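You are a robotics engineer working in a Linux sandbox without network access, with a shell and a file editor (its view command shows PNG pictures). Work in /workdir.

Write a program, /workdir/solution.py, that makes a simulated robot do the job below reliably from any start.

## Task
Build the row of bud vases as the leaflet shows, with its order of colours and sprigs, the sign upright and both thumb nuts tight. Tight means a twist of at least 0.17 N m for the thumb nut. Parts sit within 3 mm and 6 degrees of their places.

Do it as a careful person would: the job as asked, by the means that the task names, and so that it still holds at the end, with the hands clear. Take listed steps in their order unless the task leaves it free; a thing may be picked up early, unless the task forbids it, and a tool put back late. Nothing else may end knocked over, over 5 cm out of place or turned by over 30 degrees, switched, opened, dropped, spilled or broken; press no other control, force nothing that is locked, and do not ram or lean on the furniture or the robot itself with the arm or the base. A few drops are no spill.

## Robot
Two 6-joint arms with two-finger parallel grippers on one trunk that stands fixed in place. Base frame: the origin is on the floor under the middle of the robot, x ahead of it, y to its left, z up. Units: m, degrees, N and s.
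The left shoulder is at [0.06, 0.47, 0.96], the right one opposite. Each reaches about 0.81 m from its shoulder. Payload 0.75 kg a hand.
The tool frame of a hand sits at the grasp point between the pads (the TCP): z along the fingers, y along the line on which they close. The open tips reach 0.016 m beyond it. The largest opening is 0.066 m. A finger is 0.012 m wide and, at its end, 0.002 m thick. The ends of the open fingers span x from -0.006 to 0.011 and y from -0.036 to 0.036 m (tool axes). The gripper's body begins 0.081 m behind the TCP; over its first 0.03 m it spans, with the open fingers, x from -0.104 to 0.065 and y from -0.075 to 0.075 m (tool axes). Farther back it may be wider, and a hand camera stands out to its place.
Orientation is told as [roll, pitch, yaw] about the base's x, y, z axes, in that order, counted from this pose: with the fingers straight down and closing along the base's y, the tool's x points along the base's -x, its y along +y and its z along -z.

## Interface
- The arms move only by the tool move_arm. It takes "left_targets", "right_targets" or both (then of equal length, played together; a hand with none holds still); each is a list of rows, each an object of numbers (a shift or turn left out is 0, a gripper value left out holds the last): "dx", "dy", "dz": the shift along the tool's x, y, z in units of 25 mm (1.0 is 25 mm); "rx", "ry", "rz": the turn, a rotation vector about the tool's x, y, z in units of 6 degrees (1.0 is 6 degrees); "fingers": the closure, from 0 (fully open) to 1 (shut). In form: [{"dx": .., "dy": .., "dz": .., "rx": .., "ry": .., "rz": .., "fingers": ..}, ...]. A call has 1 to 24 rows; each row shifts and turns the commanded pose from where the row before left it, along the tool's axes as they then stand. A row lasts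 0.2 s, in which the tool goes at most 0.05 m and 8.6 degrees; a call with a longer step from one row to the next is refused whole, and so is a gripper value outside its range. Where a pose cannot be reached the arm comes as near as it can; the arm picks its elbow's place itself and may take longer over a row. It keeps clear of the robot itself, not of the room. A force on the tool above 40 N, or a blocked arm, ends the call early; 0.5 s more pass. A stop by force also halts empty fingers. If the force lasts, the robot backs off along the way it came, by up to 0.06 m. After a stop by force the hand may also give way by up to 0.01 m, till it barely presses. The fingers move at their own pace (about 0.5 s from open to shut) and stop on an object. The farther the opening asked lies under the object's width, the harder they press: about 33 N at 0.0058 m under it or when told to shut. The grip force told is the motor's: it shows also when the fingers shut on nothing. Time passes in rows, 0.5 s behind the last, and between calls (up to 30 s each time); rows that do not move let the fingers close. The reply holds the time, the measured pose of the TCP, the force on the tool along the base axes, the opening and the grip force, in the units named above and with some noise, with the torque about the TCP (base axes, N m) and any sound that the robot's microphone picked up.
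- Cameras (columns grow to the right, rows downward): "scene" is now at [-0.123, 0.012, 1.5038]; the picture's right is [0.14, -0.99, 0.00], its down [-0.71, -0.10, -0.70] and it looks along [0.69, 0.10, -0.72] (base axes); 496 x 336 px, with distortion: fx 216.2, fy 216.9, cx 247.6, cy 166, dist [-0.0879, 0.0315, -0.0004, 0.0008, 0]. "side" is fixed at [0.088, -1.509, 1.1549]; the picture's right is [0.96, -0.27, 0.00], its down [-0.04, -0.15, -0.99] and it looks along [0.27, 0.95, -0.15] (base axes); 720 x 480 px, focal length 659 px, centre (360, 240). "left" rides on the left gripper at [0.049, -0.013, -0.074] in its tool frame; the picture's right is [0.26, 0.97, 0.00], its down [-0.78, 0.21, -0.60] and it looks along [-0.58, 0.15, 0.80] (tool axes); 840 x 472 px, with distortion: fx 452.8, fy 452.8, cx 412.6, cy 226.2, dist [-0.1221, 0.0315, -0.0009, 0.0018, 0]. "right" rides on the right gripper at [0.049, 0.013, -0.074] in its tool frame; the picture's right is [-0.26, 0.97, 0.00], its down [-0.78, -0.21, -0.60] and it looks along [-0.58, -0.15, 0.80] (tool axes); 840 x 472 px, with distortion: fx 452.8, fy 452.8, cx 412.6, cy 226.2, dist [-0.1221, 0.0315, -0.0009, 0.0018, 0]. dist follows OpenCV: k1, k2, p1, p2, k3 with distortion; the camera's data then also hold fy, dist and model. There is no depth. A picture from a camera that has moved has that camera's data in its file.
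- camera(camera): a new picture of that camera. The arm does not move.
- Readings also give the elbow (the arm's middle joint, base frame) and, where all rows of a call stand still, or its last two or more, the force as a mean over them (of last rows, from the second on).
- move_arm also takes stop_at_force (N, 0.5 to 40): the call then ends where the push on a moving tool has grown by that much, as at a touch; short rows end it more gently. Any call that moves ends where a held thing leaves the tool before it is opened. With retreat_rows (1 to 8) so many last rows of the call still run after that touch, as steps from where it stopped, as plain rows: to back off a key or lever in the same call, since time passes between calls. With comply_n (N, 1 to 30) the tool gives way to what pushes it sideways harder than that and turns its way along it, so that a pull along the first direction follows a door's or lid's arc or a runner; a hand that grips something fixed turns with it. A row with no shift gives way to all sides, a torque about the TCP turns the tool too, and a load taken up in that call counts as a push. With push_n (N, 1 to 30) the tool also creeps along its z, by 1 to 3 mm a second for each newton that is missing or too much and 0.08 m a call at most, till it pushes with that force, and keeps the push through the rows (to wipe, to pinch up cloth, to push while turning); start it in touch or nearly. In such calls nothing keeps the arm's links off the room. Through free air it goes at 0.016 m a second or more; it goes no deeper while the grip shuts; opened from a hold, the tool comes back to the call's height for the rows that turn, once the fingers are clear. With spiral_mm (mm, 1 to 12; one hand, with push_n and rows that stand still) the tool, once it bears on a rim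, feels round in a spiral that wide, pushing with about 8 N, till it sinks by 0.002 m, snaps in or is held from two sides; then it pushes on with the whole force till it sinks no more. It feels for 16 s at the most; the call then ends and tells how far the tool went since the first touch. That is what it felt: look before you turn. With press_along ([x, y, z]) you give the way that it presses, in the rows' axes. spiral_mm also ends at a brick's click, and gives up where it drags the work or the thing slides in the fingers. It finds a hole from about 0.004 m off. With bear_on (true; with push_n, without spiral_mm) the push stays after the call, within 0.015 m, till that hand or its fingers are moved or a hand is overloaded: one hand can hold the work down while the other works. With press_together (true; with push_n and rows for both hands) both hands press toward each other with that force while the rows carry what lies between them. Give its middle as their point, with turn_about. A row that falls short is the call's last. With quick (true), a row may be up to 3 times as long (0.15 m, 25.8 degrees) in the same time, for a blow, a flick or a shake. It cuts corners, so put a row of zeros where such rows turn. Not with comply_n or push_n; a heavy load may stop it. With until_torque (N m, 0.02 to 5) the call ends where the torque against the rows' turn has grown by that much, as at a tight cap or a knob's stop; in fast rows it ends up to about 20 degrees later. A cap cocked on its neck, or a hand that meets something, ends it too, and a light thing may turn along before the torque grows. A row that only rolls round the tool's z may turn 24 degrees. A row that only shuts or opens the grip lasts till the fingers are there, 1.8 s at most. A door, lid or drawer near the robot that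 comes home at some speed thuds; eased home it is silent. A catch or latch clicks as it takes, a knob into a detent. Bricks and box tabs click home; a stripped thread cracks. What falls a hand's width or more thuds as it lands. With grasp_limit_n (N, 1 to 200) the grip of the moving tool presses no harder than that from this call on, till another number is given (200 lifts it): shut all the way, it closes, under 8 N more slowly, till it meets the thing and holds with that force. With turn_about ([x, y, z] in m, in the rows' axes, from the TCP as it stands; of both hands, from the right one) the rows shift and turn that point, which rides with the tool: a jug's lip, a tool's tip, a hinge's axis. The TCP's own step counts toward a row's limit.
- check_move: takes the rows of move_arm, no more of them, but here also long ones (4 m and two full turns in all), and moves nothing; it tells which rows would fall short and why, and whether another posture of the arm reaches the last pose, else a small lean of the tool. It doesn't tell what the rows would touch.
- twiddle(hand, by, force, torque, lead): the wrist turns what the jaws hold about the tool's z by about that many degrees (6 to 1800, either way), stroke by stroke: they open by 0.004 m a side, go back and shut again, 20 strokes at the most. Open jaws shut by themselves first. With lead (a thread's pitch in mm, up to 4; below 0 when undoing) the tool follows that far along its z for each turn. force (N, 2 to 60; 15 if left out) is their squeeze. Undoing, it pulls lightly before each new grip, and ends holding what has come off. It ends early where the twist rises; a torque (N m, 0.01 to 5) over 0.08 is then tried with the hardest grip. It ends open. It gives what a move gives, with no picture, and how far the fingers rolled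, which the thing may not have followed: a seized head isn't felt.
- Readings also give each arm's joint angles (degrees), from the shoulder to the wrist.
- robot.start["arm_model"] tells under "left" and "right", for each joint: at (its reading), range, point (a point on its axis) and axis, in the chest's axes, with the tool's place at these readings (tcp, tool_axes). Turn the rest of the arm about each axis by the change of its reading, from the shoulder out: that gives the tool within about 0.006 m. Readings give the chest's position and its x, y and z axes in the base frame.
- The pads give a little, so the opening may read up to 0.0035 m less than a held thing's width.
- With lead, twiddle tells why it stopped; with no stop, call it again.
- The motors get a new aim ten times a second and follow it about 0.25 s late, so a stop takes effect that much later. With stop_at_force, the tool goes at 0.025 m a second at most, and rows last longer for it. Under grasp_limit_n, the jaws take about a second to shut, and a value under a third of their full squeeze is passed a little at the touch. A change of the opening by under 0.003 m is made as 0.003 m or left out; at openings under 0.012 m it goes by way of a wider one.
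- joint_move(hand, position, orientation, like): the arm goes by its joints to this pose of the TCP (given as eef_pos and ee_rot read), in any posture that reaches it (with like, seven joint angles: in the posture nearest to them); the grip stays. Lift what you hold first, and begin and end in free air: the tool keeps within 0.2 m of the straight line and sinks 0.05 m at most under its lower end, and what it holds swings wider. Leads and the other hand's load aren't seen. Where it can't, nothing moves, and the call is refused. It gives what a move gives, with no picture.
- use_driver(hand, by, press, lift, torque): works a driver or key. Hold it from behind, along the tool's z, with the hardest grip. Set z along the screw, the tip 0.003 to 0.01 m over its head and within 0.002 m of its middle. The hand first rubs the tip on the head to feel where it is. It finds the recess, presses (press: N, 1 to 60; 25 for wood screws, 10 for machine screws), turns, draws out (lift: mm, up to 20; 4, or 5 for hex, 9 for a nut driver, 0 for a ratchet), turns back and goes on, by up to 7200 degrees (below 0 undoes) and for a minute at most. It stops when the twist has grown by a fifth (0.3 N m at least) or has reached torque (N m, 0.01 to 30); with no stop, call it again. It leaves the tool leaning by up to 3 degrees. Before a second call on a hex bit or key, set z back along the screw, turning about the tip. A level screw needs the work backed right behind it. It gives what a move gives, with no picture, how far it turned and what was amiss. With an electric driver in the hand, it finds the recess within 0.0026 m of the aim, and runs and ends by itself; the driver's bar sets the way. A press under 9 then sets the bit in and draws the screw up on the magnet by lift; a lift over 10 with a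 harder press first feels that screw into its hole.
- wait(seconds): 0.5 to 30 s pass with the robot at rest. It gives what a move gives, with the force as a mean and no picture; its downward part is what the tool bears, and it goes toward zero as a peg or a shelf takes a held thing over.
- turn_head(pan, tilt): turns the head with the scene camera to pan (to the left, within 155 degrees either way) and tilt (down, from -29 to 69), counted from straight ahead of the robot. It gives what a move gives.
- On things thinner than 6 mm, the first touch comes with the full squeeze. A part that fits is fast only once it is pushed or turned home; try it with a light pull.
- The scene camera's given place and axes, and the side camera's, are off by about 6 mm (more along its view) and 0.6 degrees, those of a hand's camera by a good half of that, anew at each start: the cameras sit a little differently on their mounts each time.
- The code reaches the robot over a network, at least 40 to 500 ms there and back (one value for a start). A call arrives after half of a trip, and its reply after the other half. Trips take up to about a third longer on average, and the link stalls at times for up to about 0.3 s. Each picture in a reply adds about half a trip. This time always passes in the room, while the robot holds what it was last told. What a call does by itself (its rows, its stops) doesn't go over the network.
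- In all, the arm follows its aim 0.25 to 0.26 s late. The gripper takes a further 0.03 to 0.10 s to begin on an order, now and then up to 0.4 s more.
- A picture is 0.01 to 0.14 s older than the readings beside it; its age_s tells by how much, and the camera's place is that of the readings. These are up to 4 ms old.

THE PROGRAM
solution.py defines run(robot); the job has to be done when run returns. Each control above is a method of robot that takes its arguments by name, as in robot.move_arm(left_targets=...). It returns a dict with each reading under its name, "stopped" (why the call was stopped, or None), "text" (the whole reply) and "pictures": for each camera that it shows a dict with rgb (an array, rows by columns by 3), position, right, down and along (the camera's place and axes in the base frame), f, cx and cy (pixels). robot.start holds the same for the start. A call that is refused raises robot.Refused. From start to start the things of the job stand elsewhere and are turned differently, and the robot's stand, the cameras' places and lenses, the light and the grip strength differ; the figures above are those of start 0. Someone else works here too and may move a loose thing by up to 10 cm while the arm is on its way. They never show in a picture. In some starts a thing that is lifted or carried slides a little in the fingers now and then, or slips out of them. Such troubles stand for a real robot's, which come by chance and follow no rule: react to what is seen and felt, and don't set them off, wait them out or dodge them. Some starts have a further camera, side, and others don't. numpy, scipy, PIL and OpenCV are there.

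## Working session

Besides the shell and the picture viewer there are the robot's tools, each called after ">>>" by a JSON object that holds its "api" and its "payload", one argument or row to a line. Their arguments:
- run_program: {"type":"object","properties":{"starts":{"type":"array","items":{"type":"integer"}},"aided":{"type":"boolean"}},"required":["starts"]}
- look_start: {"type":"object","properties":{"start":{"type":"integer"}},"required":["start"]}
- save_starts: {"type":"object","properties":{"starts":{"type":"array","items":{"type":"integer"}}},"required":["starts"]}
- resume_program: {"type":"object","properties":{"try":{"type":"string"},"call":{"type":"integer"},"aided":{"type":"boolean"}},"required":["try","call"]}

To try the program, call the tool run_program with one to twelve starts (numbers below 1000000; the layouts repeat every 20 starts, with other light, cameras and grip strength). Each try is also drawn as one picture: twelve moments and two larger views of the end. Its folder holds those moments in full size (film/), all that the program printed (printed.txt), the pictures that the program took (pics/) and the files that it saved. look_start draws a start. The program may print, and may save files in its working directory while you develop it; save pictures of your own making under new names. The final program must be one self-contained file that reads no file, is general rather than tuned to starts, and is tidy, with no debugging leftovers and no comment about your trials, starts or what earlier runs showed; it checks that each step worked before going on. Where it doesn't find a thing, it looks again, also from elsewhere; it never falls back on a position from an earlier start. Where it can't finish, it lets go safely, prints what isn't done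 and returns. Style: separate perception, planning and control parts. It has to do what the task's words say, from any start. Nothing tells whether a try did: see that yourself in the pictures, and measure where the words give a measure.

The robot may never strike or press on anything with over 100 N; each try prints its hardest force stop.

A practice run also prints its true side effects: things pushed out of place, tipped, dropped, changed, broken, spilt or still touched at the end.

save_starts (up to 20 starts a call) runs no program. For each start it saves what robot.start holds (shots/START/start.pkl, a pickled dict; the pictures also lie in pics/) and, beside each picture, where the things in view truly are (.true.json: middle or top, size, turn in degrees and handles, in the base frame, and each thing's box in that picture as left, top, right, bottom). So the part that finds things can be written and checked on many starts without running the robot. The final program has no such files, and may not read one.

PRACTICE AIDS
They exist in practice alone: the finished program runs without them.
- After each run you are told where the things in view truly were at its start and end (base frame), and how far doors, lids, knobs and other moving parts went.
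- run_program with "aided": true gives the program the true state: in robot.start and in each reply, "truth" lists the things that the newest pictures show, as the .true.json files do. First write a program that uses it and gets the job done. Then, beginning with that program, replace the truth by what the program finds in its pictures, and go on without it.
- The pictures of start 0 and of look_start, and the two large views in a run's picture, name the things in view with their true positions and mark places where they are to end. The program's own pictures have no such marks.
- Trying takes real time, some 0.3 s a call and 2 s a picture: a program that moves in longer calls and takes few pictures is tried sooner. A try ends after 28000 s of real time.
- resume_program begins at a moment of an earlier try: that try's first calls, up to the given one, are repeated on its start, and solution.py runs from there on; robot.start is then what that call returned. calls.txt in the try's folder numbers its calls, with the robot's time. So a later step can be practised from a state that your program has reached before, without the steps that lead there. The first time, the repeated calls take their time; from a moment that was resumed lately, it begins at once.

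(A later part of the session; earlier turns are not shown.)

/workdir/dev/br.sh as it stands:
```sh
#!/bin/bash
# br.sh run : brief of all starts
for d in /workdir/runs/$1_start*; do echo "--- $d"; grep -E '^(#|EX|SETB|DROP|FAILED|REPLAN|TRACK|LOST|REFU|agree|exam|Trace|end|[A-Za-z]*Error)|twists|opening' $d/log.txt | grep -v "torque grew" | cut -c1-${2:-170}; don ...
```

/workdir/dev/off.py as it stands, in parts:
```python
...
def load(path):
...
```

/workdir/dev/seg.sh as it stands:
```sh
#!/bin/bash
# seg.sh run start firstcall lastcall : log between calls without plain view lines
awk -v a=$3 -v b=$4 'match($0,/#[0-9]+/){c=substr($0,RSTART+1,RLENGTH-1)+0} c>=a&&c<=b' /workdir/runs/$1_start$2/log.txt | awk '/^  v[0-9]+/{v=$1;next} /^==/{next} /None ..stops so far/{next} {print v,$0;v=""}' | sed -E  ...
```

```bash
cd /workdir
for s in $(ls shots | sort -n); do python3 - <<E
import json,glob
f=glob.glob('/workdir/shots/$s/**/*scene*.true.json',recursive=True)
if f:
    t=json.load(open(f[0])); t=t if isinstance(t,list) else t.get('things',t)
    b=[x for x in t if 'base' in str(x.get('name'))]
    print($s,[(x.get('middle'),x.get('turn')) for x in b],end=' | ')
E
done; echo; bash dev/br.sh 037 150 | grep -v twists | grep -v agreem
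```

```text
0 [(None, None)] | 1 [(None, None)] | 2 [(None, None)] | 3 [(None, None)] | 4 [(None, None)] | 5 [(None, None)] | 6 [(None, None)] | 7 [(None, None)] | 8 [(None, None)] | 9 [(None, None)] | 10 [(None, None)] | 11 [(None, None)] | 12 [(None, None)] | 13 [(None, None)] | 14 [(None, None)] | 15 [(None, None)] | 16 [(None, None)] | 17 [(None, None)] | 18 [(None, None)] | 19 [(None, None)] | 31 [(None, None)] | 32 [(None, None)] | 36 [(None, None)] | 37 [(None, None)] | 40 [(None, None)] | 41 [(None, None)] | 111 [(None, None)] | 212 [(None, None)] | 316 [(None, None)] | 417 [(None, None)] | 1005 [(None, None)] | 2013 [(None, None)] | 
--- /workdir/runs/037_start178
examined sign (406.6 344.3 749.7)(0.1 5.1 0.3) [(116, 0.71, 0.6, -0.11), (116, 0.65, 0.91, -0.15), (112, 0.74, 0.82, -0.21)]
TRACK base (-81.2 0.6 0.1)(0.0 0.0 0.1) 0.47463581393294574
TRACK tray (534.3 31.5 752.1)(0.0 0.0 0.3) 0.4678430309974955
LOST [('flower sprig', Evidence(samples=33, edges=0.20009923099630822, colour=0.6074573399189745))]
SETBACK place the flower sprig not seen where expected: flower sprig 817
examined flower sprig (469.5 6.6 773.6)(1.4 1.0 -109.5) [(34, 0.74, 0.79, 0.76), (46, 0.79, 0.69, 0.68), (56, 0.79, 0.74, 0.64)]
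end call 882 t 1993.6
--- /workdir/runs/037_start179
#161 move_arm stopped in row 4 (left hand): the held thing left the tool; the commanded pose is now the measured one {}
SETBACK place the white vase stopped in row 4 (left hand): the held thing left the tool 161
examined white vase (582.3 339.9 750.5)(0.0 0.0 -0.1) [(140, 0.85, 0.74, 0.73), (141, 0.85, 0.88, 0.71), (141, 0.85, 0.86, 0.67)]
examined sign (412.2 340.3 750.2)(0.1 3.1 0.1) [(115, 0.77, 0.64, -0.13), (110, 0.73, 0.9, -0.11), (113, 0.78, 0.85, -0.17)]
TRACK base (-80.0 -0.4 0.1)(0.0 0.0 -0.2) 0.4078081858742199
TRACK tray (536.5 20.0 751.1)(0.0 0.0 -0.1) 0.4642693472608446
end call 905 t 2177.9
--- /workdir/runs/037_start180
examined sign (408.5 345.9 748.4)(0.1 -1.2 0.4) [(111, 0.76, 0.65, -0.16), (115, 0.77, 0.9, -0.14), (111, 0.84, 0.87, -0.15)]
#863 move_arm stopped in row 4 (right hand): the held thing left the tool; the commanded pose is now the measured one {}
SETBACK place the flower sprig stopped in row 4 (right hand): the held thing left the tool 863
examined flower sprig (462.7 -101.1 769.3)(-0.5 1.3 22.3) [(53, 0.79, 0.53, 0.23), (50, 0.84, 0.47, 0.33), (53, 0.86, 0.51, 0.26)]
end call 901 t 2318.1
--- /workdir/runs/037_start181
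examined sign (411.2 343.3 746.0)(-0.1 -0.8 0.1) [(112, 0.77, 0.65, -0.16), (109, 0.77, 0.91, -0.1), (110, 0.79, 0.86, -0.19)]
TRACK base (-80.0 0.1 0.1)(0.0 0.0 0.1) 0.42066682038408787
TRACK tray (536.9 23.7 746.5)(0.0 0.0 0.4) 0.4900915993286485
end call 905 t 2387.0
--- /workdir/runs/037_start182
examined sign (412.1 339.4 747.8)(0.1 -1.1 -0.0) [(111, 0.77, 0.65, -0.17), (117, 0.74, 0.9, -0.15), (112, 0.8, 0.86, -0.18)]
TRACK base (-78.7 0.2 0.2)(0.0 0.0 -0.2) 0.4958193003745912
end call 870 t 2073.0
--- /workdir/runs/037_start183
REPLAN (False, True)
examined sign (411.9 342.4 748.4)(-0.0 -0.8 0.1) [(111, 0.79, 0.63, -0.2), (118, 0.78, 0.88, -0.13), (110, 0.79, 0.83, -0.2)]
#363 move_arm stopped in row 5 (right hand): the held thing left the tool; the commanded pose is now the measured one {}
SETBACK start the left nut stopped in row 5 (right hand): the held thing left the tool 363
examined nut (412.8 -317.7 748.4)(0.0 0.0 0.1) [(97, 0.83, 0.96, 0.93), (97, 0.82, 0.74, 0.88), (98, 0.81, 0.86, 0.9)]
end call 884 t 2266.2
--- /workdir/runs/037_start184
examined sign (412.8 342.4 745.9)(0.1 -1.4 0.4) [(111, 0.77, 0.6, -0.14), (115, 0.74, 0.89, -0.09), (111, 0.78, 0.84, -0.12)]
REPLAN (False, True)
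TRACK tray (537.4 22.7 744.8)(0.0 0.0 0.2) 0.4523556747631697
end call 874 t 1949.9
--- /workdir/runs/037_start185
examined sign (409.0 347.0 748.0)(0.1 -1.1 0.5) [(112, 0.77, 0.63, -0.15), (116, 0.77, 0.91, -0.09), (110, 0.83, 0.85, -0.12)]
LOST [('nut', Evidence(samples=123, edges=0.23298655882179772, colour=0.3563398950640132))]
SETBACK start the right nut not seen where expected: nut 450
examined nut (454.8 -234.0 747.8)(0.0 0.0 0.4) [(96, 0.85, 0.89, 0.86), (97, 0.82, 0.7, 0.79), (96, 0.83, 0.82, 0.82)]
TRACK tray (534.8 27.6 747.4)(0.0 0.0 0.4) 0.3628563759380746
LOST [('flower sprig', Evidence(samples=50, edges=0.14244836827832055, colour=0.049032400747068765))]
SETBACK place the money plant sprig not seen where expected: flower sprig 705
examined money plant sprig (651.7 -287.0 747.9)(-2.1 3.1 0.4) [(74, 0.87, 0.89, 0.65), (76, 0.88, 0.91, 0.61), (69, 0.78, 0.75, 0.57)]
examined flower sprig (582.6 -228.0 748.2)(-2.7 -0.3 0.3) [(97, 0.86, 0.96, 0.7), (82, 0.87, 0.91, 0.75), (88, 0.86, 0.97, 0.74)]
TRACK tray (534.8 27.2 747.9)(0.0 0.0 0.3) 0.45008532358091363
end call 932 t 2137.3
--- /workdir/runs/037_start186
REPLAN (False, True)
examined sign (412.5 344.1 745.4)(0.1 -5.3 0.5) [(110, 0.78, 0.61, -0.26), (114, 0.78, 0.9, -0.09), (110, 0.8, 0.86, -0.16)]
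#568 move_arm stopped in row 4 (right hand): the held thing left the tool; the commanded pose is now the measured one {}
SETBACK tighten the right nut stopped in row 4 (right hand): the held thing left the tool 569
TRACK tray (536.7 26.4 746.5)(0.0 0.0 0.5) 0.4889515831044837
end call 938 t 2245.3
--- /workdir/runs/037_start187
examined sign (410.6 341.8 749.6)(0.1 3.7 -0.0) [(114, 0.79, 0.66, -0.09), (118, 0.67, 0.9, -0.06), (111, 0.77, 0.84, -0.16)]
end call 928 t 2037.5
--- /workdir/runs/037_start188
examined sign (415.7 340.5 747.9)(0.0 -5.5 -0.2) [(108, 0.78, 0.65, -0.16), (114, 0.81, 0.92, 0.01), (111, 0.84, 0.88, -0.09)]
#374 move_arm stopped in row 4 (left hand): the held thing left the tool; the commanded pose is now the measured one {}
SETBACK start the left nut stopped in row 4 (left hand): the held thing left the tool 374
examined nut (599.2 -324.4 799.7)(-42.7 82.5 42.7) [(42, 0.26, 0.48, 0.27), (58, 0.17, 0.47, 0.47), (91, 0.35, 0.48, 0.51)]
examined nut (607.3 122.3 759.7)(-67.3 70.6 67.3) [(69, 0.34, 0.38, -0.13), (83, 0.52, 0.46, -0.04), (72, 0.52, 0.42, -0.33)]
examined nut (676.1 -387.7 766.7)(-1.5 150.0 0.4) [(26, 0.51, 0.5, 0.2), (101, 0.23, 0.4, 0.2), (110, 0.2, 0.51, 0.28)]
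examined nut (637.7 161.5 766.8)(166.6 29.0 -44.6) [(104, 0.14, 0.4, 0.13), (103, 0.2, 0.5, 0.51), (99, 0.23, 0.49, 0.46)]
examined nut (558.1 -96.9 759.6)(-68.2 70.0 68.2) [(56, 0.42, 0.38, -0.0), (89, 0.23, 0.31, 0.16), (74, 0.46, 0.31, 0.16)]
examined nut (426.5 169.5 762.3)(157.3 -1.1 -86.4) [(41, 0.62, 0.5, 0.17), (44, 0.55, 0.5, -0.1), (40, 0.58, 0.5, -0.2)]
SETBACK start the left nut the nut is nowhere to be seen 510
examined nut (427.6 166.4 760.4)(157.9 -0.3 -85.8) [(21, 0.8, 0.5, 0.23), (28, 0.73, 0.5, 0.0), (27, 0.73, 0.5, -0.09)]
examined nut (579.7 -79.8 759.7)(-64.1 72.4 64.1) [(53, 0.35, 0.47, 0.26), (76, 0.1, 0.4, 0.11), (66, 0.32, 0.41, 0.4)]
examined nut (606.1 -94.1 759.7)(-69.1 69.4 69.1) [(47, 0.64, 0.41, 0.18), (83, 0.23, 0.35, 0.1), (61, 0.56, 0.46, 0.17)]
examined nut (648.4 -218.9 799.7)(34.4 85.2 -34.4) [(84, 0.33, 0.29, 0.13), (40, 0.44, 0.4, 0.24), (0, 0.0, 0.5, 0.0)]
examined nut (602.7 -320.9 799.7)(-46.9 80.9 46.9) [(44, 0.39, 0.5, 0.36), (56, 0.19, 0.46, 0.46), (86, 0.29, 0.46, 0.4)]
examined nut (606.0 -233.8 806.9)(-99.3 118.8 26.6) [(93, 0.1, 0.45, 0.11), (9, 0.88, 0.5, -0.06), (79, 0.28, 0.37, 0.03)]
examined nut (590.3 -353.1 787.9)(0.0 0.0 -0.2) [(70, 0.23, 0.35, 0.38), (72, 0.31, 0.41, 0.2), (88, 0.2, 0.42, 0.23)]
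SETBACK start the left nut the nut is nowhere to be seen 624
examined nut (530.0 -73.7 759.8)(-119.2 15.8 119.2) [(0, 0.0, 0.5, 0.0), (51, 0.41, 0.49, 0.4), (0, 0.0, 0.5, 0.0)]
examined nut (632.8 -381.3 759.8)(67.4 70.4 -67.4) [(0, 0.0, 0.5, 0.11), (67, 0.32, 0.49, 0.17), (54, 0.4, 0.4, 0.48)]
examined nut (634.3 -287.0 806.9)(-146.6 70.1 39.3) [(74, 0.09, 0.45, 0.02), (24, 0.62, 0.5, 0.31), (9, 0.51, 0.5, 0.09)]
examined nut (599.1 -323.6 799.8)(-44.5 81.8 44.5) [(43, 0.33, 0.48, 0.27), (58, 0.21, 0.47, 0.49), (91, 0.33, 0.48, 0.51)]
examined nut (562.4 -108.2 759.8)(-73.6 66.4 73.6) [(47, 0.38, 0.45, 0.32), (95, 0.15, 0.49, 0.35), (75, 0.15, 0.44, 0.28)]
examined nut (567.4 -218.6 766.9)(-171.8 10.5 46.0) [(72, 0.38, 0.52, 0.38), (35, 0.24, 0.54, 0.49), (48, 0.4, 0.52, 0.47)]
examined nut (673.9 -222.9 759.8)(-59.3 75.1 59.3) [(29, 0.24, 0.44, 0.22), (13, 0.39, 0.5, 0.42), (0, 0.0, 0.5, 0.0)]
examined nut (608.1 -94.3 759.8)(-68.8 69.6 68.8) [(47, 0.54, 0.42, 0.23), (82, 0.2, 0.35, 0.13), (60, 0.57, 0.44, 0.24)]
examined nut (560.0 137.6 759.8)(64.5 72.2 -64.5) [(76, 0.36, 0.26, 0.25), (49, 0.38, 0.46, -0.25), (72, 0.41, 0.42, -0.12)]
SETBACK start the left nut the nut is nowhere to be seen 755
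examined nut (566.7 131.5 759.8)(72.5 67.2 -72.5) [(47, 0.14, 0.3, -0.12), (50, 0.57, 0.45, -0.12), (50, 0.34, 0.45, 0.2)]
examined nut (589.6 133.8 762.1)(77.3 81.9 -62.6) [(90, 0.27, 0.29, 0.09), (45, 0.63, 0.46, -0.06), (67, 0.56, 0.45, -0.39)]
examined nut (564.2 132.4 750.3)(64.8 67.6 -69.6) [(42, 0.5, 0.5, 0.17), (31, 0.53, 0.5, -0.51), (34, 0.62, 0.5, -0.17)]
examined nut (650.0 -217.2 799.8)(34.7 85.1 -34.7) [(84, 0.29, 0.27, 0.13), (42, 0.47, 0.4, 0.26), (0, 0.0, 0.5, 0.0)]
examined nut (669.7 -238.1 799.9)(-94.1 49.0 94.1) [(54, 0.13, 0.17, -0.12), (40, 0.35, 0.35, 0.14), (12, 0.27, 0.5, 0.23)]
examined nut (507.4 134.3 759.7)(3.9 80.1 -4.3) [(31, 0.57, 0.5, 0.23), (0, 0.0, 0.5, 0.0), (0, 0.0, 0.5, 0.0)]
examined nut (611.2 133.1 759.9)(68.5 69.8 -68.5) [(97, 0.26, 0.41, 0.15), (68, 0.55, 0.44, -0.18), (92, 0.43, 0.41, -0.2)]
examined nut (568.8 125.5 759.9)(-80.1 61.6 80.1) [(63, 0.35, 0.42, 0.11), (45, 0.34, 0.46, 0.21), (53, 0.26, 0.43, -0.25)]
examined nut (593.0 -111.9 759.8)(-69.2 69.3 69.2) [(71, 0.33, 0.45, 0.31), (69, 0.2, 0.44, 0.34), (66, 0.33, 0.45, 0.32)]
examined nut (604.8 -321.2 807.0)(-47.5 143.4 12.7) [(72, 0.2, 0.49, 0.31), (60, 0.42, 0.47, 0.52), (84, 0.25, 0.52, 0.44)]
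SETBACK start the left nut the nut is nowhere to be seen 910
examined nut (512.4 -67.1 759.8)(-3.7 89.9 3.7) [(0, 0.0, 0.5, 0.0), (71, 0.37, 0.49, 0.44), (0, 0.0, 0.5, 0.0)]
examined nut (645.2 -226.7 806.9)(65.6 137.1 -17.6) [(82, 0.21, 0.48, 0.22), (61, 0.17, 0.39, 0.08), (21, 0.86, 0.5, 0.23)]
examined nut (621.0 -295.7 806.9)(-51.4 142.2 13.8) [(84, 0.12, 0.44, -0.18), (22, 0.87, 0.5, 0.41), (53, 0.28, 0.42, -0.36)]
examined nut (600.6 -318.9 806.9)(-18.4 149.0 4.9) [(78, 0.25, 0.48, 0.28), (70, 0.2, 0.47, 0.52), (100, 0.35, 0.47, 0.43)]
examined nut (623.2 -263.0 788.0)(0.0 0.0 -0.1) [(34, 0.21, 0.61, 0.31), (59, 0.35, 0.5, 0.66), (60, 0.27, 0.51, 0.34)]
examined nut (647.0 -220.6 759.7)(-59.0 75.3 59.0) [(35, 0.3, 0.49, 0.37), (0, 0.0, 0.5, 0.0), (10, 0.65, 0.5, 0.09)]
examined nut (606.2 -83.8 759.7)(69.6 69.1 -69.6) [(56, 0.6, 0.45, 0.18), (68, 0.32, 0.35, 0.17), (76, 0.34, 0.46, 0.31)]
examined nut (588.8 -81.5 759.7)(-66.5 71.0 66.5) [(68, 0.48, 0.45, 0.36), (74, 0.15, 0.38, 0.05), (101, 0.49, 0.46, 0.34)]
SETBACK start the left nut the nut is nowhere to be seen 1032
examined nut (562.6 142.9 759.7)(80.3 61.5 -80.3) [(96, 0.3, 0.48, 0.31), (47, 0.35, 0.45, 0.08), (55, 0.18, 0.41, -0.3)]
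examined nut (513.6 -41.0 759.7)(4.5 89.9 -4.5) [(0, 0.0, 0.5, 0.0), (72, 0.4, 0.47, 0.44), (0, 0.0, 0.5, 0.0)]
examined nut (676.8 -212.8 759.7)(80.3 61.4 -80.3) [(11, 0.52, 0.5, 0.22), (10, 0.35, 0.5, 0.39), (0, 0.0, 0.5, 0.0)]
examined nut (511.6 -71.5 759.7)(3.7 89.9 -3.7) [(0, 0.0, 0.5, 0.0), (74, 0.35, 0.49, 0.44), (0, 0.0, 0.5, 0.0)]
examined nut (584.5 147.2 759.7)(72.0 67.5 -72.0) [(91, 0.09, 0.46, 0.24), (69, 0.39, 0.48, 0.25), (67, 0.39, 0.47, 0.17)]
examined nut (625.4 -232.7 799.7)(-17.1 88.8 17.1) [(68, 0.09, 0.44, -0.01), (11, 0.82, 0.5, 0.54), (41, 0.33, 0.38, -0.18)]
examined nut (586.8 -79.7 759.6)(-67.9 70.2 67.9) [(56, 0.4, 0.44, 0.37), (81, 0.15, 0.39, 0.18), (102, 0.4, 0.47, 0.42)]
SETBACK start the left nut the nut is nowhere to be seen 1163
examined nut (610.4 -254.5 806.8)(-173.8 0.2 46.6) [(89, 0.25, 0.48, 0.2), (40, 0.35, 0.52, 0.53), (85, 0.34, 0.49, 0.54)]
examined nut (559.0 134.0 759.6)(72.1 67.4 -72.1) [(77, 0.3, 0.26, 0.16), (59, 0.45, 0.47, -0.44), (76, 0.5, 0.45, -0.28)]
examined nut (593.1 -299.1 799.6)(-104.3 37.6 104.3) [(66, 0.17, 0.48, 0.35), (52, 0.44, 0.44, 0.25), (76, 0.16, 0.37, 0.33)]
examined nut (574.1 -221.8 760.0)(144.8 10.5 -96.2) [(52, 0.46, 0.5, 0.35), (24, 0.51, 0.5, 0.54), (31, 0.58, 0.5, 0.48)]
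examined nut (510.9 169.5 759.7)(2.8 90.0 -2.8) [(64, 0.31, 0.44, 0.41), (0, 0.0, 0.5, 0.0), (0, 0.0, 0.5, 0.0)]
examined nut (609.3 -90.5 759.7)(-46.6 81.0 46.6) [(68, 0.24, 0.46, 0.34), (82, 0.34, 0.37, 0.11), (75, 0.33, 0.45, 0.33)]
examined nut (628.9 -262.8 799.7)(-57.1 76.2 57.1) [(47, 0.45, 0.4, 0.18), (8, 0.85, 0.5, 0.0), (71, 0.04, 0.45, -0.0)]
examined nut (609.0 -95.7 759.7)(-66.9 70.8 66.9) [(56, 0.51, 0.45, 0.26), (83, 0.29, 0.34, 0.18), (63, 0.55, 0.44, 0.25)]
SETBACK start the left nut the nut is nowhere to be seen 1293
examined nut (609.5 -97.8 759.7)(-61.1 74.1 61.1) [(79, 0.49, 0.45, 0.32), (85, 0.32, 0.34, 0.29), (94, 0.45, 0.45, 0.4)]
examined nut (730.8 -94.8 750.9)(171.0 -23.8 -38.0) [(44, 0.55, 0.18, -0.08), (46, 0.54, 0.17, -0.07), (66, 0.38, 0.2, -0.14)]
examined nut (613.2 -97.4 756.0)(-64.3 72.8 60.9) [(74, 0.52, 0.5, 0.32), (69, 0.47, 0.5, 0.33), (69, 0.47, 0.5, 0.33)]
examined nut (461.1 -326.9 766.9)(-173.8 0.1 46.6) [(96, 0.29, 0.49, 0.44), (98, 0.23, 0.49, 0.36), (101, 0.34, 0.5, 0.46)]
examined nut (646.3 -218.4 759.7)(-68.2 69.9 68.2) [(43, 0.29, 0.49, 0.34), (0, 0.0, 0.5, 0.0), (18, 0.54, 0.5, 0.05)]
examined nut (587.8 146.2 759.7)(76.2 64.6 -76.2) [(115, 0.19, 0.44, 0.23), (68, 0.36, 0.47, 0.19), (67, 0.46, 0.46, 0.13)]
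examined nut (566.3 -247.8 767.9)(-169.2 31.9 27.8) [(53, 0.2, 0.51, 0.33), (40, 0.22, 0.52, 0.44), (50, 0.51, 0.51, 0.23)]
SETBACK start the left nut the nut is nowhere to be seen 1432
end call 1433 t 4726.2
--- /workdir/runs/037_start189
examined sign (407.7 344.5 747.9)(0.0 4.7 0.6) [(115, 0.74, 0.6, -0.16), (111, 0.67, 0.9, -0.14), (112, 0.76, 0.81, -0.18)]
TRACK tray (536.8 25.7 747.8)(0.0 0.0 0.4) 0.48852021028892023
end call 864 t 2067.2
```

View /workdir/runs/037_start180/film.png

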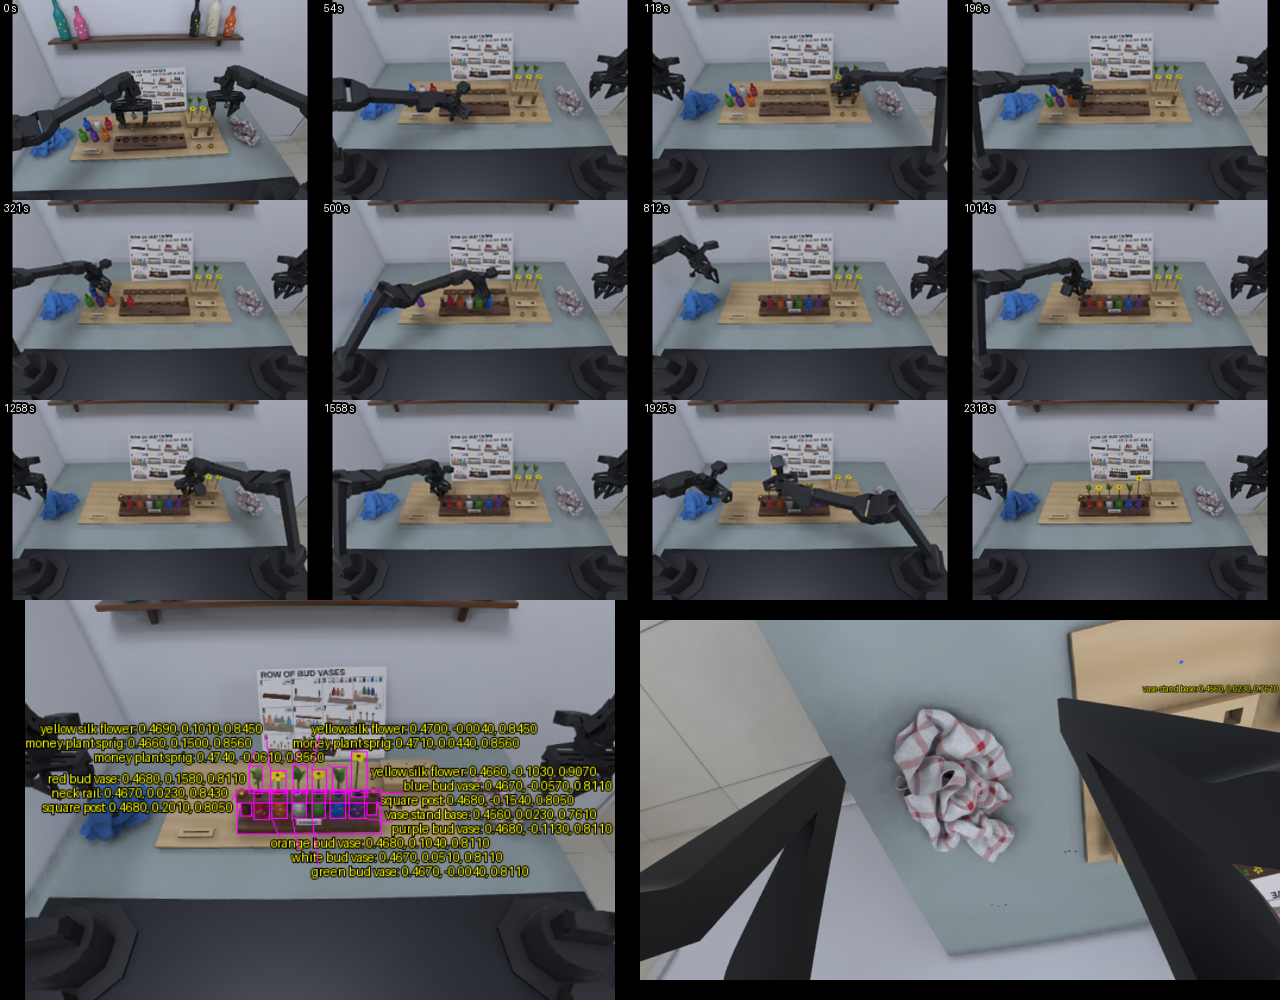

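```bash
cd /workdir; python3 - <<E
import json,glob,os
for s in sorted(map(int,os.listdir('shots'))):
    f=glob.glob(f'/workdir/shots/{s}/**/*scene*.true.json',recursive=True)
    t=json.load(open(f[0])); 
    if s==0: print(str(t)[:400])
    t=t if isinstance(t,list) else t.get('things',t)
    b=[x for x in t if 'base' in str(x.get('name'))][0]
    print(s,[v for k,v in b.items() if k!='name'][:3:2],end=' | ')
E
echo; bash dev/seg.sh 037 180 845 901 170; bash dev/seg.sh 037 188 350 400 170
```

```text
{'time_s': 0.0, 'things': [{'name': 'vase stand base', 'centre': [0.457, 0.022, 0.761], 'size': [0.4, 0.09, 0.024], 'yaw': -90.0, 'tilt': 0, 'foot_top_z': [0.749, 0.773], 'box': [216, 176, 311, 206]}, {'name': 'square post', 'centre': [0.492, -0.243, 0.799], 'size': [0.018, 0.018, 0.1], 'yaw': -90.0, 'tilt': 0, 'foot_top_z': [0.749, 0.849], 'box': [322, 176, 331, 191]}, {'name': 'square post', 'ce
0 [[0.457, 0.022, 0.761], -90.0] | 1 [[0.457, 0.022, 0.761], -90.0] | 2 [[0.457, 0.022, 0.761], -90.0] | 3 [[0.457, 0.022, 0.761], -90.0] | 4 [[0.457, 0.022, 0.761], -90.0] | 5 [[0.457, 0.022, 0.761], -90.0] | 6 [[0.457, 0.022, 0.761], -90.0] | 7 [[0.457, 0.022, 0.761], -90.0] | 8 [[0.457, 0.022, 0.761], -90.0] | 9 [[0.457, 0.022, 0.761], -90.0] | 10 [[0.457, 0.022, 0.761], -90.0] | 11 [[0.45, 0.024, 0.761], -90.0] | 12 [[0.448, 0.025, 0.761], -90.0] | 13 [[0.457, 0.022, 0.761], -90.0] | 14 [[0.457, 0.022, 0.761], -90.0] | 15 [[0.457, 0.022, 0.761], -90.0] | 16 [[0.449, 0.017, 0.761], -91.0] | 17 [[0.441, 0.018, 0.761], -89.0] | 18 [[0.457, 0.022, 0.761], -90.0] | 19 [[0.457, 0.022, 0.761], -90.0] | 31 [[0.45, 0.024, 0.761], -90.0] | 32 [[0.448, 0.025, 0.761], -90.0] | 36 [[0.449, 0.017, 0.761], -91.0] | 37 [[0.441, 0.018, 0.761], -89.0] | 40 [[0.457, 0.022, 0.761], -90.0] | 41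 [[0.457, 0.022, 0.761], -90.0] | 111 [[0.45, 0.024, 0.761], -90.0] | 212 [[0.448, 0.025, 0.761], -90.0] | 316 [[0.449, 0.017, 0.761], -91.0] | 417 [[0.441, 0.018, 0.761], -89.0] | 1005 [[0.457, 0.022, 0.761], -90.0] | 2013 [[0.457, 0.022, 0.761], -90.0] | 
v200 hold 0.0028 (-1.3 0.1 4.7)(-0.2 1.6 -0.0) sprig:52,89,77 vase:0,0,50
 in (86.5 11.2)
v201 hold 0.0028 (-1.5 0.0 5.0)(-0.2 1.6 0.0) sprig:52,87,79 vase:0,0,50
v202 hold 0.0028 (-0.1 -0.1 4.5)(0.6 7.4 -1.0) sprig:101,88,87 vase:51,78,53
 at (91.2 0.5)
 at (85.0 0.5)
 wiggle (85.0 1.1)
 at (85.1 0.7)
 at (79.6 0.4)
 at (75.3 0.8)
 wiggle (56.0 5.8)
 at (55.5 3.2)
 wiggle (37.3 5.9)
 at (37.4 2.2)
 #863 move_arm stopped in row 4 (right hand): the held thing left the tool; 
 SETBACK place the flower sprig stopped in row 4 (right hand): the held thing left the tool 863
v208 examined flower sprig (462.7 -101.1 769.3)(-0.5 1.3 22.3) [(53, 0.79, 0.53, 0.23), (50, 0.84, 0.47, 0.33), (53, 0.86, 0.51, 0.26)]
v210 final post(-0.0 0.6) nut(0.8 0.1) post(-0.2 0.3) nut(1.0 0.5) vase(0.3 0.4) vase(0.3 0.6) vase(0.4 0.9) vase(0.3 1.0) vase(0.5 1.0) vase(0.4 0.1) sprig(-0.1 1.6) spr
 end call 901 t 2318.1
v99 hold 0.0223 (-1.7 0.0 0.2)(-0.0 -1.1 0.2) nut:113,69,61 tray:50,87,89
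 at (3.3 0.3)
v100 hold 0.0223 (-1.7 0.0 0.3)(0.1 -1.4 0.2) nut:111,71,69 tray:49,87,50
 in (-2.0 1.5)
v101 released (0.6 -0.5 -0.2)(0.1 -0.1 0.0) nut:121,81,97
 nut left tilt 0 (0.5 1.9 9.5) (332.9 -0.0 741.6) 
v104 hold 0.0223 (-0.5 0.3 0.7)(0.0 0.1 -0.3) nut:111,68,77 post:0,0,50
v105 hold 0.0223 (-0.7 0.3 1.2)(0.1 -0.1 -0.3) nut:111,73,77 post:0,0,50
 #374 move_arm stopped in row 4 (left hand): the held thing left the tool; 
 SETBACK start the left nut stopped in row 4 (left hand): the held thing left the tool 374
```

View /workdir/runs/037_start188/film.png

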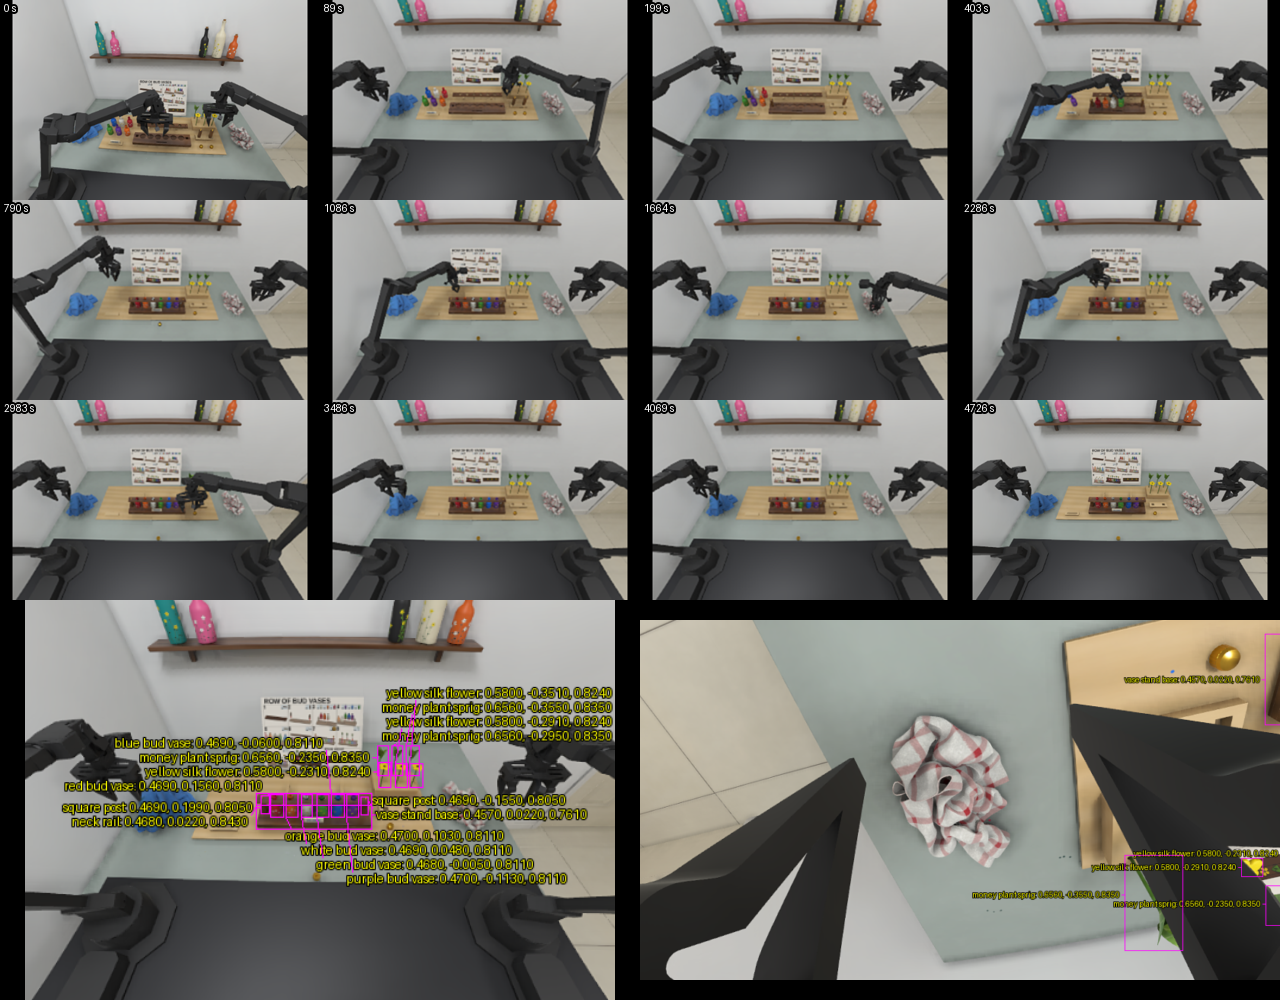

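```bash
cd /workdir
cat src/g_view.py src/h_eyes.py
```

```text
# =====================================================================================
# Perception: fitting the world model to a picture, and searching a picture for a part
# =====================================================================================

@dataclass
class EdgeSamples:
    points: np.ndarray
    pixels: np.ndarray
    normals: np.ndarray
    owners: np.ndarray
    edges: np.ndarray


@dataclass
class Evidence:
    """How much of a body's outline is in sight, and how well the picture agrees with it."""
    samples: int = 0
    edges: float = 0.0
    colour: float = 0.0

    @property
    def confirms(self):
        return self.samples >= 12 and self.edges > 0.6 - 0.6 * min(self.colour, 0.33)

    @property
    def convinces(self):
        return self.confirms and self.samples >= 25 and self.colour > 0.3

    @property
    def refutes(self):
        return self.samples >= 40 and self.edges < 0.25 and self.colour < 0.3


class View:
    """A picture together with the camera's place in the world model, while that stands still."""

    def __init__(self, world, camera, picture):
        self.world, self.camera, self.picture = world, camera, picture
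        self.evidence = {}

    def freeze(self, still):
        """Hands the view over to a still camera, so that it holds good after the arm has moved."""
        tray = self.world.tray
        self.world.put(still, tray, inverse(tray.pose) @ self.camera.pose, spread(0.4, 0.05))
        self.camera = still

    def pixels(self, points):
        return self.picture.project(carry(inverse(self.camera.pose), points))

    def hidden(self, points, bodies, margin):
        eye, hidden = self.camera.position, np.zeros(len(points), bool)
        for body in bodies:
            into = inverse(body.pose)
            hidden |= body.shape.hides(carry(into, eye), carry(into, points), margin)
        return hidden

    def mask(self, bodies, margin=1.2 * MM, cell=4):
        """Takes what these bodies cover out of the picture's free area."""
        picture = self.picture
        rows, columns = np.arange(0, picture.height, cell), np.arange(0, picture.width, cell)
        far = carry(self.camera.pose, picture.rays(lattice(rows, columns)[:, ::-1] + cell / 2))
        covered = self.hidden(far, bodies, margin).reshape(len(rows), len(columns))
        picture.free[covered.repeat(cell, 0).repeat(cell, 1)[:picture.height, :picture.width]] = 0

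    def balance_colours(self):
        tray = self.world.tray
        points = carry(tray.pose, lattice(around(0.16, 0.01), around(0.42, 0.01), (0,)))
        points = points[self.picture.shows(self.pixels(points))]
        points = points[~self.hidden(points, self.world.things()[1:], 6 * MM)]
        if len(points) >= 20:
            self.picture.pine_tone = np.median(
                self.picture.tones[self.picture.cells(self.pixels(points))], axis=0)

    def fit_all(self):
        """Fits the well-known bodies together, which fixes the camera, then each of the others."""
        world, before = self.world, self.world.state()
        things = world.things()
        camera_doubt = length(world.doubt(self.camera, world.tray, self.camera.at(0, 0, 200)[:3, 3])[:3])
        vague = [body for body in things[1:] if world.own_doubt(body) > max(2 * MM, camera_doubt)]
        self.fit([body for body in things if not any(map(body.rides_on, vague))])
        if camera_doubt > 3 * MM and self.agreement() < 0.6:
            world.restore(before)
            self.evidence = {body: Evidence() for body in things}
            return
        self.balance_colours()
        for body in vague:
            self.fit([other for other in things
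                      if other is body or (other.rides_on(body) and other not in vague)])
        for body, evidence in self.evidence.items():
            evidence.colour = self._colour_of(body)

    def agreement(self, bodies=None, enough=200):
        """The share of the edges in sight that the picture bears out; low where there are few."""
        seen = [self.evidence.get(body, Evidence()) for body in bodies or self.world.things()]
        return sum(e.samples * e.edges for e in seen) / max(sum(e.samples for e in seen), enough)

    def fit(self, bodies, sweep=True):
        """Corrects the world model by the edges of those of the bodies that the picture bears out."""
        prior = self.world.state()
        starts = self._starts(bodies) if sweep else [np.zeros(len(prior[1]))]
        tries = [self._refine(bodies, prior, start, (7, 7, 3, 1)[len(starts) == 1:]) for start in starts]
        change, covariance, evidence = max(tries, key=lambda outcome: sum(
            found.samples * (found.edges - 0.2) for found in outcome[2].values()))
        borne_out = [body for body in bodies
                     if evidence[body].samples >= 12 and evidence[body].edges > 0.35]
        if any(evidence[body].samples for body in bodies if body not in borne_out):
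            change, covariance, _ = self._refine(borne_out, prior, change, (1,))
        self.world.restore((prior[0], covariance), change)
        for body in bodies:
            evidence[body].colour = self._colour_of(body)
        self.evidence.update(evidence)

    def refit(self, body, doubts, about=None, gain=0.04):
        """Lets a body shift by each of the doubts in turn, where its edges then agree better by gain."""
        before, riders = self.world.state(), self.world.riders(body)
        best = self.agreement(riders, 1), before, dict(self.evidence)
        for doubt in doubts:
            self.world.restore(before)
            self.world.unsettle(body, doubt, about)
            self.fit(riders)
            agreement = self.agreement(riders, 1)
            if agreement > best[0] + gain and (self.evidence[body].confirms or self.agreement(riders) > 0.6):
                best = agreement, self.world.state(), dict(self.evidence)
        self.world.restore(best[1])
        self.evidence = best[2]
        return self.evidence[body].confirms

    def search(self, body, parent, attitudes, places, doubt, candidates=4):
        """Looks for a body at every attitude and place, given in the axes of its carrier."""
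        before, best = self.world.state(), None
        frame = np.eye(4) if parent is None else parent.pose
        for found in self.likely_poses(body, frame, attitudes, places, candidates):
            about = pose(carry(found, body.shape.middle), frame[:3, :3])
            self.world.put(body, parent, inverse(frame) @ found, doubt, about)
            self.fit(self.world.riders(body), sweep=False)
            merit = self.merit(body) + 0.25 * self.evidence[body].colour
            if self.evidence[body].convinces and (best is None or merit > best[0]):
                best = merit, self.world.state(), dict(self.evidence)
            self.world.restore(before)
        if best is None:
            self.evidence[body] = Evidence()
            return False
        self.world.restore(best[1])
        self.evidence = best[2]
        return True

    def merit(self, body):
        return self.evidence[body].edges + 0.5 * self.overlap(body)

    def overlap(self, body):
        """Up to 1: how well a body's silhouette and the area of its colours cover each other."""
        eye, reach = self.camera.position, around(1.2 * body.shape.size, body.shape.size / 25)
        points = body.middle + lattice(reach, reach, (0,)) @ self.camera.pose[:3, :3].T
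        far, pixels = eye + 1.3 * (points - eye), self.pixels(points)
        others = [part for part in self.world.parts if part.known and part is not body]
        usable = self.picture.shows(pixels) & ~self.hidden(points, others, 0)
        usable &= ~self.hidden(far, [part for part in others if part is not self.world.base], 0)
        alike = np.max([self.picture.likeness(pixels, name) for name, _ in body.shape.patches], axis=0)
        alike, inside = alike[usable], self.hidden(far, [body], 0)[usable]
        return float(unit(alike - alike.mean()) @ unit(inside - inside.mean())) if usable.any() else 0.0

    def _colour_of(self, body):
        others = [other for other in self.world.things() if not other.rides_on(body)]
        values = []
        for colour, points in body.shape.patches:
            points = carry(body.pose, points)
            points = points[self.picture.shows(self.pixels(points))]
            if len(points):
                points = points[~self.hidden(points, others, -MM)]
                values.extend(self.picture.likeness(self.pixels(points), colour))
        return float(np.mean(values)) if len(values) >= 2 else 0.5

    def _edge_pixels(self, points, tangents):
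        """Pixels and normals of edge points, and the pixels that a metre of edge takes up."""
        pixels = self.pixels(points)
        steps = (self.pixels(points + tangents * 1e-4) - pixels) * 1e4
        return pixels, unit(steps[..., ::-1] * (1, -1)), np.linalg.norm(steps, axis=-1)

    def _sample(self, bodies, gap):
        """Points on the bodies' visible edges, about gap pixels apart."""
        eye, rows = self.camera.position, [np.zeros((0, 9))]
        for owner, body in enumerate(bodies):
            frame = body.pose
            points, tangents, edges, spacing = body.shape.outline(carry(inverse(frame), eye))
            points = carry(frame, points)
            pixels, normals, scale = self._edge_pixels(points, tangents @ frame[:3, :3].T)
            marks = np.floor(np.cumsum(np.minimum(scale * spacing / gap, 1)))
            keep = (np.diff(marks, prepend=-1) > 0) & self.picture.shows(pixels)
            rows.append(np.c_[points, pixels, normals, edges * 0 + owner, edges + 100 * owner][keep])
        rows = np.vstack(rows)
        if len(rows):
            rows = rows[~self.hidden(rows[:, :3], {*self.world.things(), *bodies}, -0.6 * MM)]
        return EdgeSamples(rows[:, :3], rows[:, 3:5], rows[:, 5:7], *rows[:, 7:].T.astype(int))

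    def _rates(self, bodies, samples):
        """Pixels that each sample moves across its edge: for each state number, and for a metre."""
        slopes = np.stack([((self.pixels(samples.points + axis * 1e-5) - samples.pixels)
                            * samples.normals).sum(1) * 1e5 for axis in (X, Y, Z)], axis=1)
        by_twist = np.c_[slopes, np.cross(samples.points, slopes)]
        rates, camera = np.zeros((len(slopes), len(self.world.covariance))), self.camera.twists()
        for owner in np.unique(samples.owners):
            own = samples.owners == owner
            rates[own] = by_twist[own] @ (bodies[owner].twists() - camera)
        return rates, np.linalg.norm(slopes, axis=1)

    def _starts(self, bodies, count=5):
        """Promising changes of state, from a sweep along the three most doubtful ways."""
        covariance, samples = self.world.covariance, self._sample(bodies, 10)
        unchanged = np.zeros(len(covariance))
        if len(samples.points) < 5:
            return [unchanged]
        rates = self._rates(bodies, samples)[0]
        values, vectors = np.linalg.eigh(rates @ covariance @ rates.T)
        values, vectors = np.maximum(values[-3:], 1e-12), vectors[:, -3:]
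        sizes = np.sqrt(values / len(rates))
        if sizes[-1] < 3:
            return [unchanged]
        ways = covariance @ rates.T @ vectors / np.sqrt(values)
        twists = np.array([(body.twists() - self.camera.twists()) @ ways for body in bodies])
        twists = twists[samples.owners].transpose(2, 0, 1)
        shifts = twists[..., :3] + np.cross(twists[..., 3:], samples.points)
        steps = np.maximum(3 / sizes, 0.2)
        grid = lattice(*(around(3, step) for step in steps))
        scores = []
        for part in np.array_split(grid, len(grid) // 500 + 1):
            pixels = self.pixels(samples.points + np.tensordot(part, shifts, 1))
            nearness = self.picture.nearness(pixels, samples.normals, 3 if sizes[-1] < 15 else 5)
            scores.extend(np.where(self.picture.shows(pixels), nearness, 0.2).mean(1))
        scores, starts = np.array(scores) - 0.004 * (grid ** 2).sum(1), []
        while len(starts) < count and scores.max() > 0:
            best = grid[scores.argmax()]
            starts.append(ways @ best)
            scores[np.linalg.norm((grid - best) / steps, axis=1) < 2.1] = 0
        return starts or [unchanged]

    def _refine(self, bodies, prior, change, widths):
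        """An iterated Kalman update; each round matches edges within fewer pixels."""
        covariance = prior[1]
        for width in widths:
            self.world.restore(prior, change)
            samples = self._sample(bodies, 4)
            if len(samples.points) < 8:
                return 0 * change, covariance, {body: Evidence() for body in bodies}
            rates, scale = self._rates(bodies, samples)
            used = np.flatnonzero(np.abs(rates).max(0) * np.sqrt(np.abs(np.diag(covariance))) > 1e-6)
            rates, own = rates[:, used], covariance[np.ix_(used, used)]
            blur = np.hypot(0.7, 0.3 * MM * scale)
            slack = np.minimum(width, 1.5 * np.sqrt(np.abs((rates @ own * rates).sum(1))))
            reach = int(2.5 * np.hypot(blur, slack).max()) + 1
            offsets, clearness = self.picture.edges_across(samples.pixels, samples.normals, reach)
            offsets += (rates @ change[used])[:, None]
            shared = 1 + 0.18 * np.bincount(samples.edges)[samples.edges]  # one edge, one error
            for share in (1, 0.8, 0.6, 0.45):
                sigma = np.hypot(blur, share * slack)
                misses = (offsets - (rates @ change[used])[:, None]) / sigma[:, None]
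                matches = clearness * np.exp(-0.5 * misses ** 2)
                matches /= matches.sum(1, keepdims=True) + 0.1
                weighted = rates.T / (sigma ** 2 * shared)
                information = weighted * matches.sum(1) @ rates
                gain = np.linalg.solve(np.eye(len(used)) + own @ information, covariance[used]).T
                change = gain @ (weighted @ (matches * offsets).sum(1))
        covariance = covariance - gain @ information @ covariance[used]
        counts = np.bincount(samples.owners, minlength=len(bodies))
        totals = np.bincount(samples.owners, matches.sum(1), len(bodies))
        evidence = {body: Evidence(int(count), float(total / max(count, 1)))
                    for body, count, total in zip(bodies, counts, totals)}
        return change, (covariance + covariance.T) / 2, evidence

    def likely_poses(self, body, frame, attitudes, places, count):
        """Poses ranked first by colour, then by edges, that do not cut into another body."""
        picture, places = self.picture, places @ frame[:3, :3].T
        attitudes = [frame @ attitude for attitude in attitudes]
        colour = np.zeros((len(attitudes), len(places)))
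        for k, attitude in enumerate(attitudes):
            values = []
            for name, points in body.shape.patches:
                pixels = self.pixels(places[:, None] + carry(attitude, points))
                values.append(np.where(picture.shows(pixels), picture.likeness(pixels, name), 0.25))
            colour[k] = np.hstack(values).mean(1)
        scores, tiles = np.zeros_like(colour), np.rint(places / 0.05) @ (1, 100, 0)
        for k, attitude in enumerate(attitudes):
            alike = colour[k] > max(0.3, 0.6 * colour.max())
            alike[alike] = self._vacant(body, attitude, places[alike])
            for tile in np.unique(tiles[alike]):
                chosen = alike & (tiles == tile)
                eye = carry(inverse(attitude), self.camera.position - places[chosen].mean(0))
                points, tangents = body.shape.outline(eye)[:2]
                stride = len(points) // 80 + 1
                pixels, normals, _ = self._edge_pixels(
                    places[chosen, None] + carry(attitude, points[::stride]),
                    tangents[::stride] @ attitude[:3, :3].T)
                nearness = np.where(picture.shows(pixels), picture.nearness(pixels, normals, 3), 0.3)
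                scores[k, chosen] = nearness.mean(1) + 0.5 * colour[k, chosen]
        poses = []
        while len(poses) < count and scores.max() > 0:
            k, place = np.unravel_index(scores.argmax(), scores.shape)
            poses.append(shifted(attitudes[k], places[place]))
            scores[max(k - 1, 0):k + 2, np.linalg.norm(places - places[place], axis=1) < 8 * MM] = 0
        return poses

    def _vacant(self, body, attitude, places):
        probes = carry(attitude, np.vstack([points for _, points in body.shape.patches]))
        points = (places[:, None] + probes).reshape(-1, 3)
        inside = np.zeros(len(points), bool)
        for other in self.world.things():
            if not other.rides_on(body):
                inside |= other.shape.gaps(carry(inverse(other.pose), points)) < -MM
        return inside.reshape(-1, len(probes)).mean(1) < 0.2


# =====================================================================================
# Perception: looking at the scene
# =====================================================================================

def rockings(part):
    """Spreads of a part that may have shifted on its support, and leaned over, by a little."""
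    return [spread((by, by, 0.1), by * MM / max(part.shape.size, 0.04) / DEG) for by in (2, 5)]


def loose_doubt(part, shift):
    """The spread of a part just found; a sprig may be propped up on something."""
    turn = max(4, 0.2 / part.shape.size)
    return spread(6, 5) if part.kind == "sprig" else sliding(shift / MM, turn)


class Eyes:
    def __init__(self, link, world):
        self.link, self.world = link, world

    def look(self, hand, at_fingers=False):
        for sprig in self.world.sprigs:  # they stand loosely, and their lean drifts
            self.world.unsettle(sprig, spread(0, (0.12, 0.12, 0)))
        view = View(self.world, hand.camera, self.link.picture(hand.side))
        if at_fingers:
            view.fit(list(hand.fingers.values()))
        view.mask(hand.fingers.values())
        view.mask(self.world.other(hand).solids, 3 * MM)
        view.fit_all()
        return view

    def track(self, hand):
        """A look that also follows the tray or the base, if it has been nudged."""
        view = self.look(hand)
        for carrier in (self.world.tray, self.world.base):
            riders = [body for body in self.world.riders(carrier) if body.kind != "sprig"]
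            if sum(view.evidence[body].samples for body in riders) > 150 and view.agreement(riders) < 0.5:
                view.refit(carrier, (sliding(3, 0.7), sliding(12, 2)), gain=0.2)
                log("TRACK", carrier.name, d6(difference(carrier.local, np.eye(4))), view.agreement(riders))
        return view

    def find_tray(self):
        world = self.world
        view = View(world, world.scene_camera, self.link.picture("scene"))
        attitudes = [level_pose(0, 0, 0, yaw) for yaw in around(12 * DEG, 3 * DEG)]
        places = lattice(np.arange(0.35, 0.75, 0.012), around(0.2, 0.012), np.arange(0.69, 0.82, 0.03))
        if view.search(world.tray, None, attitudes, places, spread(100, (0, 0, 5))):
            view.balance_colours()
        return view

    def expect_in_racks(self):
        world, racks = self.world, self.world.racks
        for post, y in zip(world.posts, (40, -40)):
            world.put(post, racks["post rack"], pose(Y * y * MM), spread((0.7, 0.7, 0.1), (1, 1, 2)))
        world.put(world.sign, racks["sign rack"], np.eye(4), spread((0.5, 0.7, 0.1), (0.2, 1.5, 0.7)))
        world.put(world.rail, racks["rail rack"], pose(Z * REST_HEIGHT * MM), sliding(1.5, 0.5))
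        rack = racks["sprig rack"]
        for sprig, (x, y) in zip(world.sprigs, lattice((35, -35), (-60, 0, 60))):
            world.put(sprig, rack, level_pose(x * MM, y * MM, 0),
                      spread((0.8, 0.8, 0.1), (2.5, 2.5, 0)), rack.at(x, y, 25))

    def find(self, view, part, upright=False):
        """Searches a picture for a part that rests on the tray or the table."""
        world, step = self.world, 0.008 if part.kind in ("base", "rail") else 0.003
        view.mask([twin for twin in world.things() if twin.name == part.name and twin is not part])
        places = lattice(np.arange(-0.34, 0.2, step), around(0.55 - part.shape.size, step), (0,))
        pixels = view.pixels(carry(world.tray.pose, places + Z * part.shape.middle / 2))
        places = places[view.picture.shows(pixels)]
        if not upright:
            places[:, 2] = world.top_under(places, part)
        return view.search(part, world.tray, attitudes(part, upright), places,
                           loose_doubt(part, 2 * step), 4 if upright else 10)

    def decide(self, views, part):
        """Of the ways in which a loose part may rest, takes the one that suits all views best."""
        world, tray = self.world, self.world.tray
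        reach = around(part.shape.size / 2, part.shape.size / 14)
        places = carry(part.local, part.shape.middle) + lattice(reach, reach, (0,))
        places[:, 2] = world.top_under(places, part)
        rivals = [found for view in views
                  for found in view.likely_poses(part, tray.pose, attitudes(part), places, 6)]
        before = world.state()

        def outcome(found, doubt, handicap=0.0):
            world.restore(before)
            world.put(part, tray, inverse(tray.pose) @ found, doubt, pose(carry(found, part.shape.middle)))
            for view in views + views:
                view.fit([part], sweep=False)
            merit = np.mean([view.merit(part) for view in views])
            log("      rival", round(merit, 2), mm(part.middle), np.round(part.pose[:3, 2], 2), np.round([view.overlap(part) for view in views], 2))
            return merit - handicap, part.pose, world.state(), [dict(view.evidence) for view in views]

        flat = max((outcome(found, loose_doubt(part, 3 * MM)) for found in (part.pose, *rivals)),
                   key=itemgetter(0))
        _, _, state, evidence = max(flat, outcome(flat[1], spread(3, 6), 0.04), key=itemgetter(0))
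        world.restore(state)
        for view, own in zip(views, evidence):
            view.evidence = own
```

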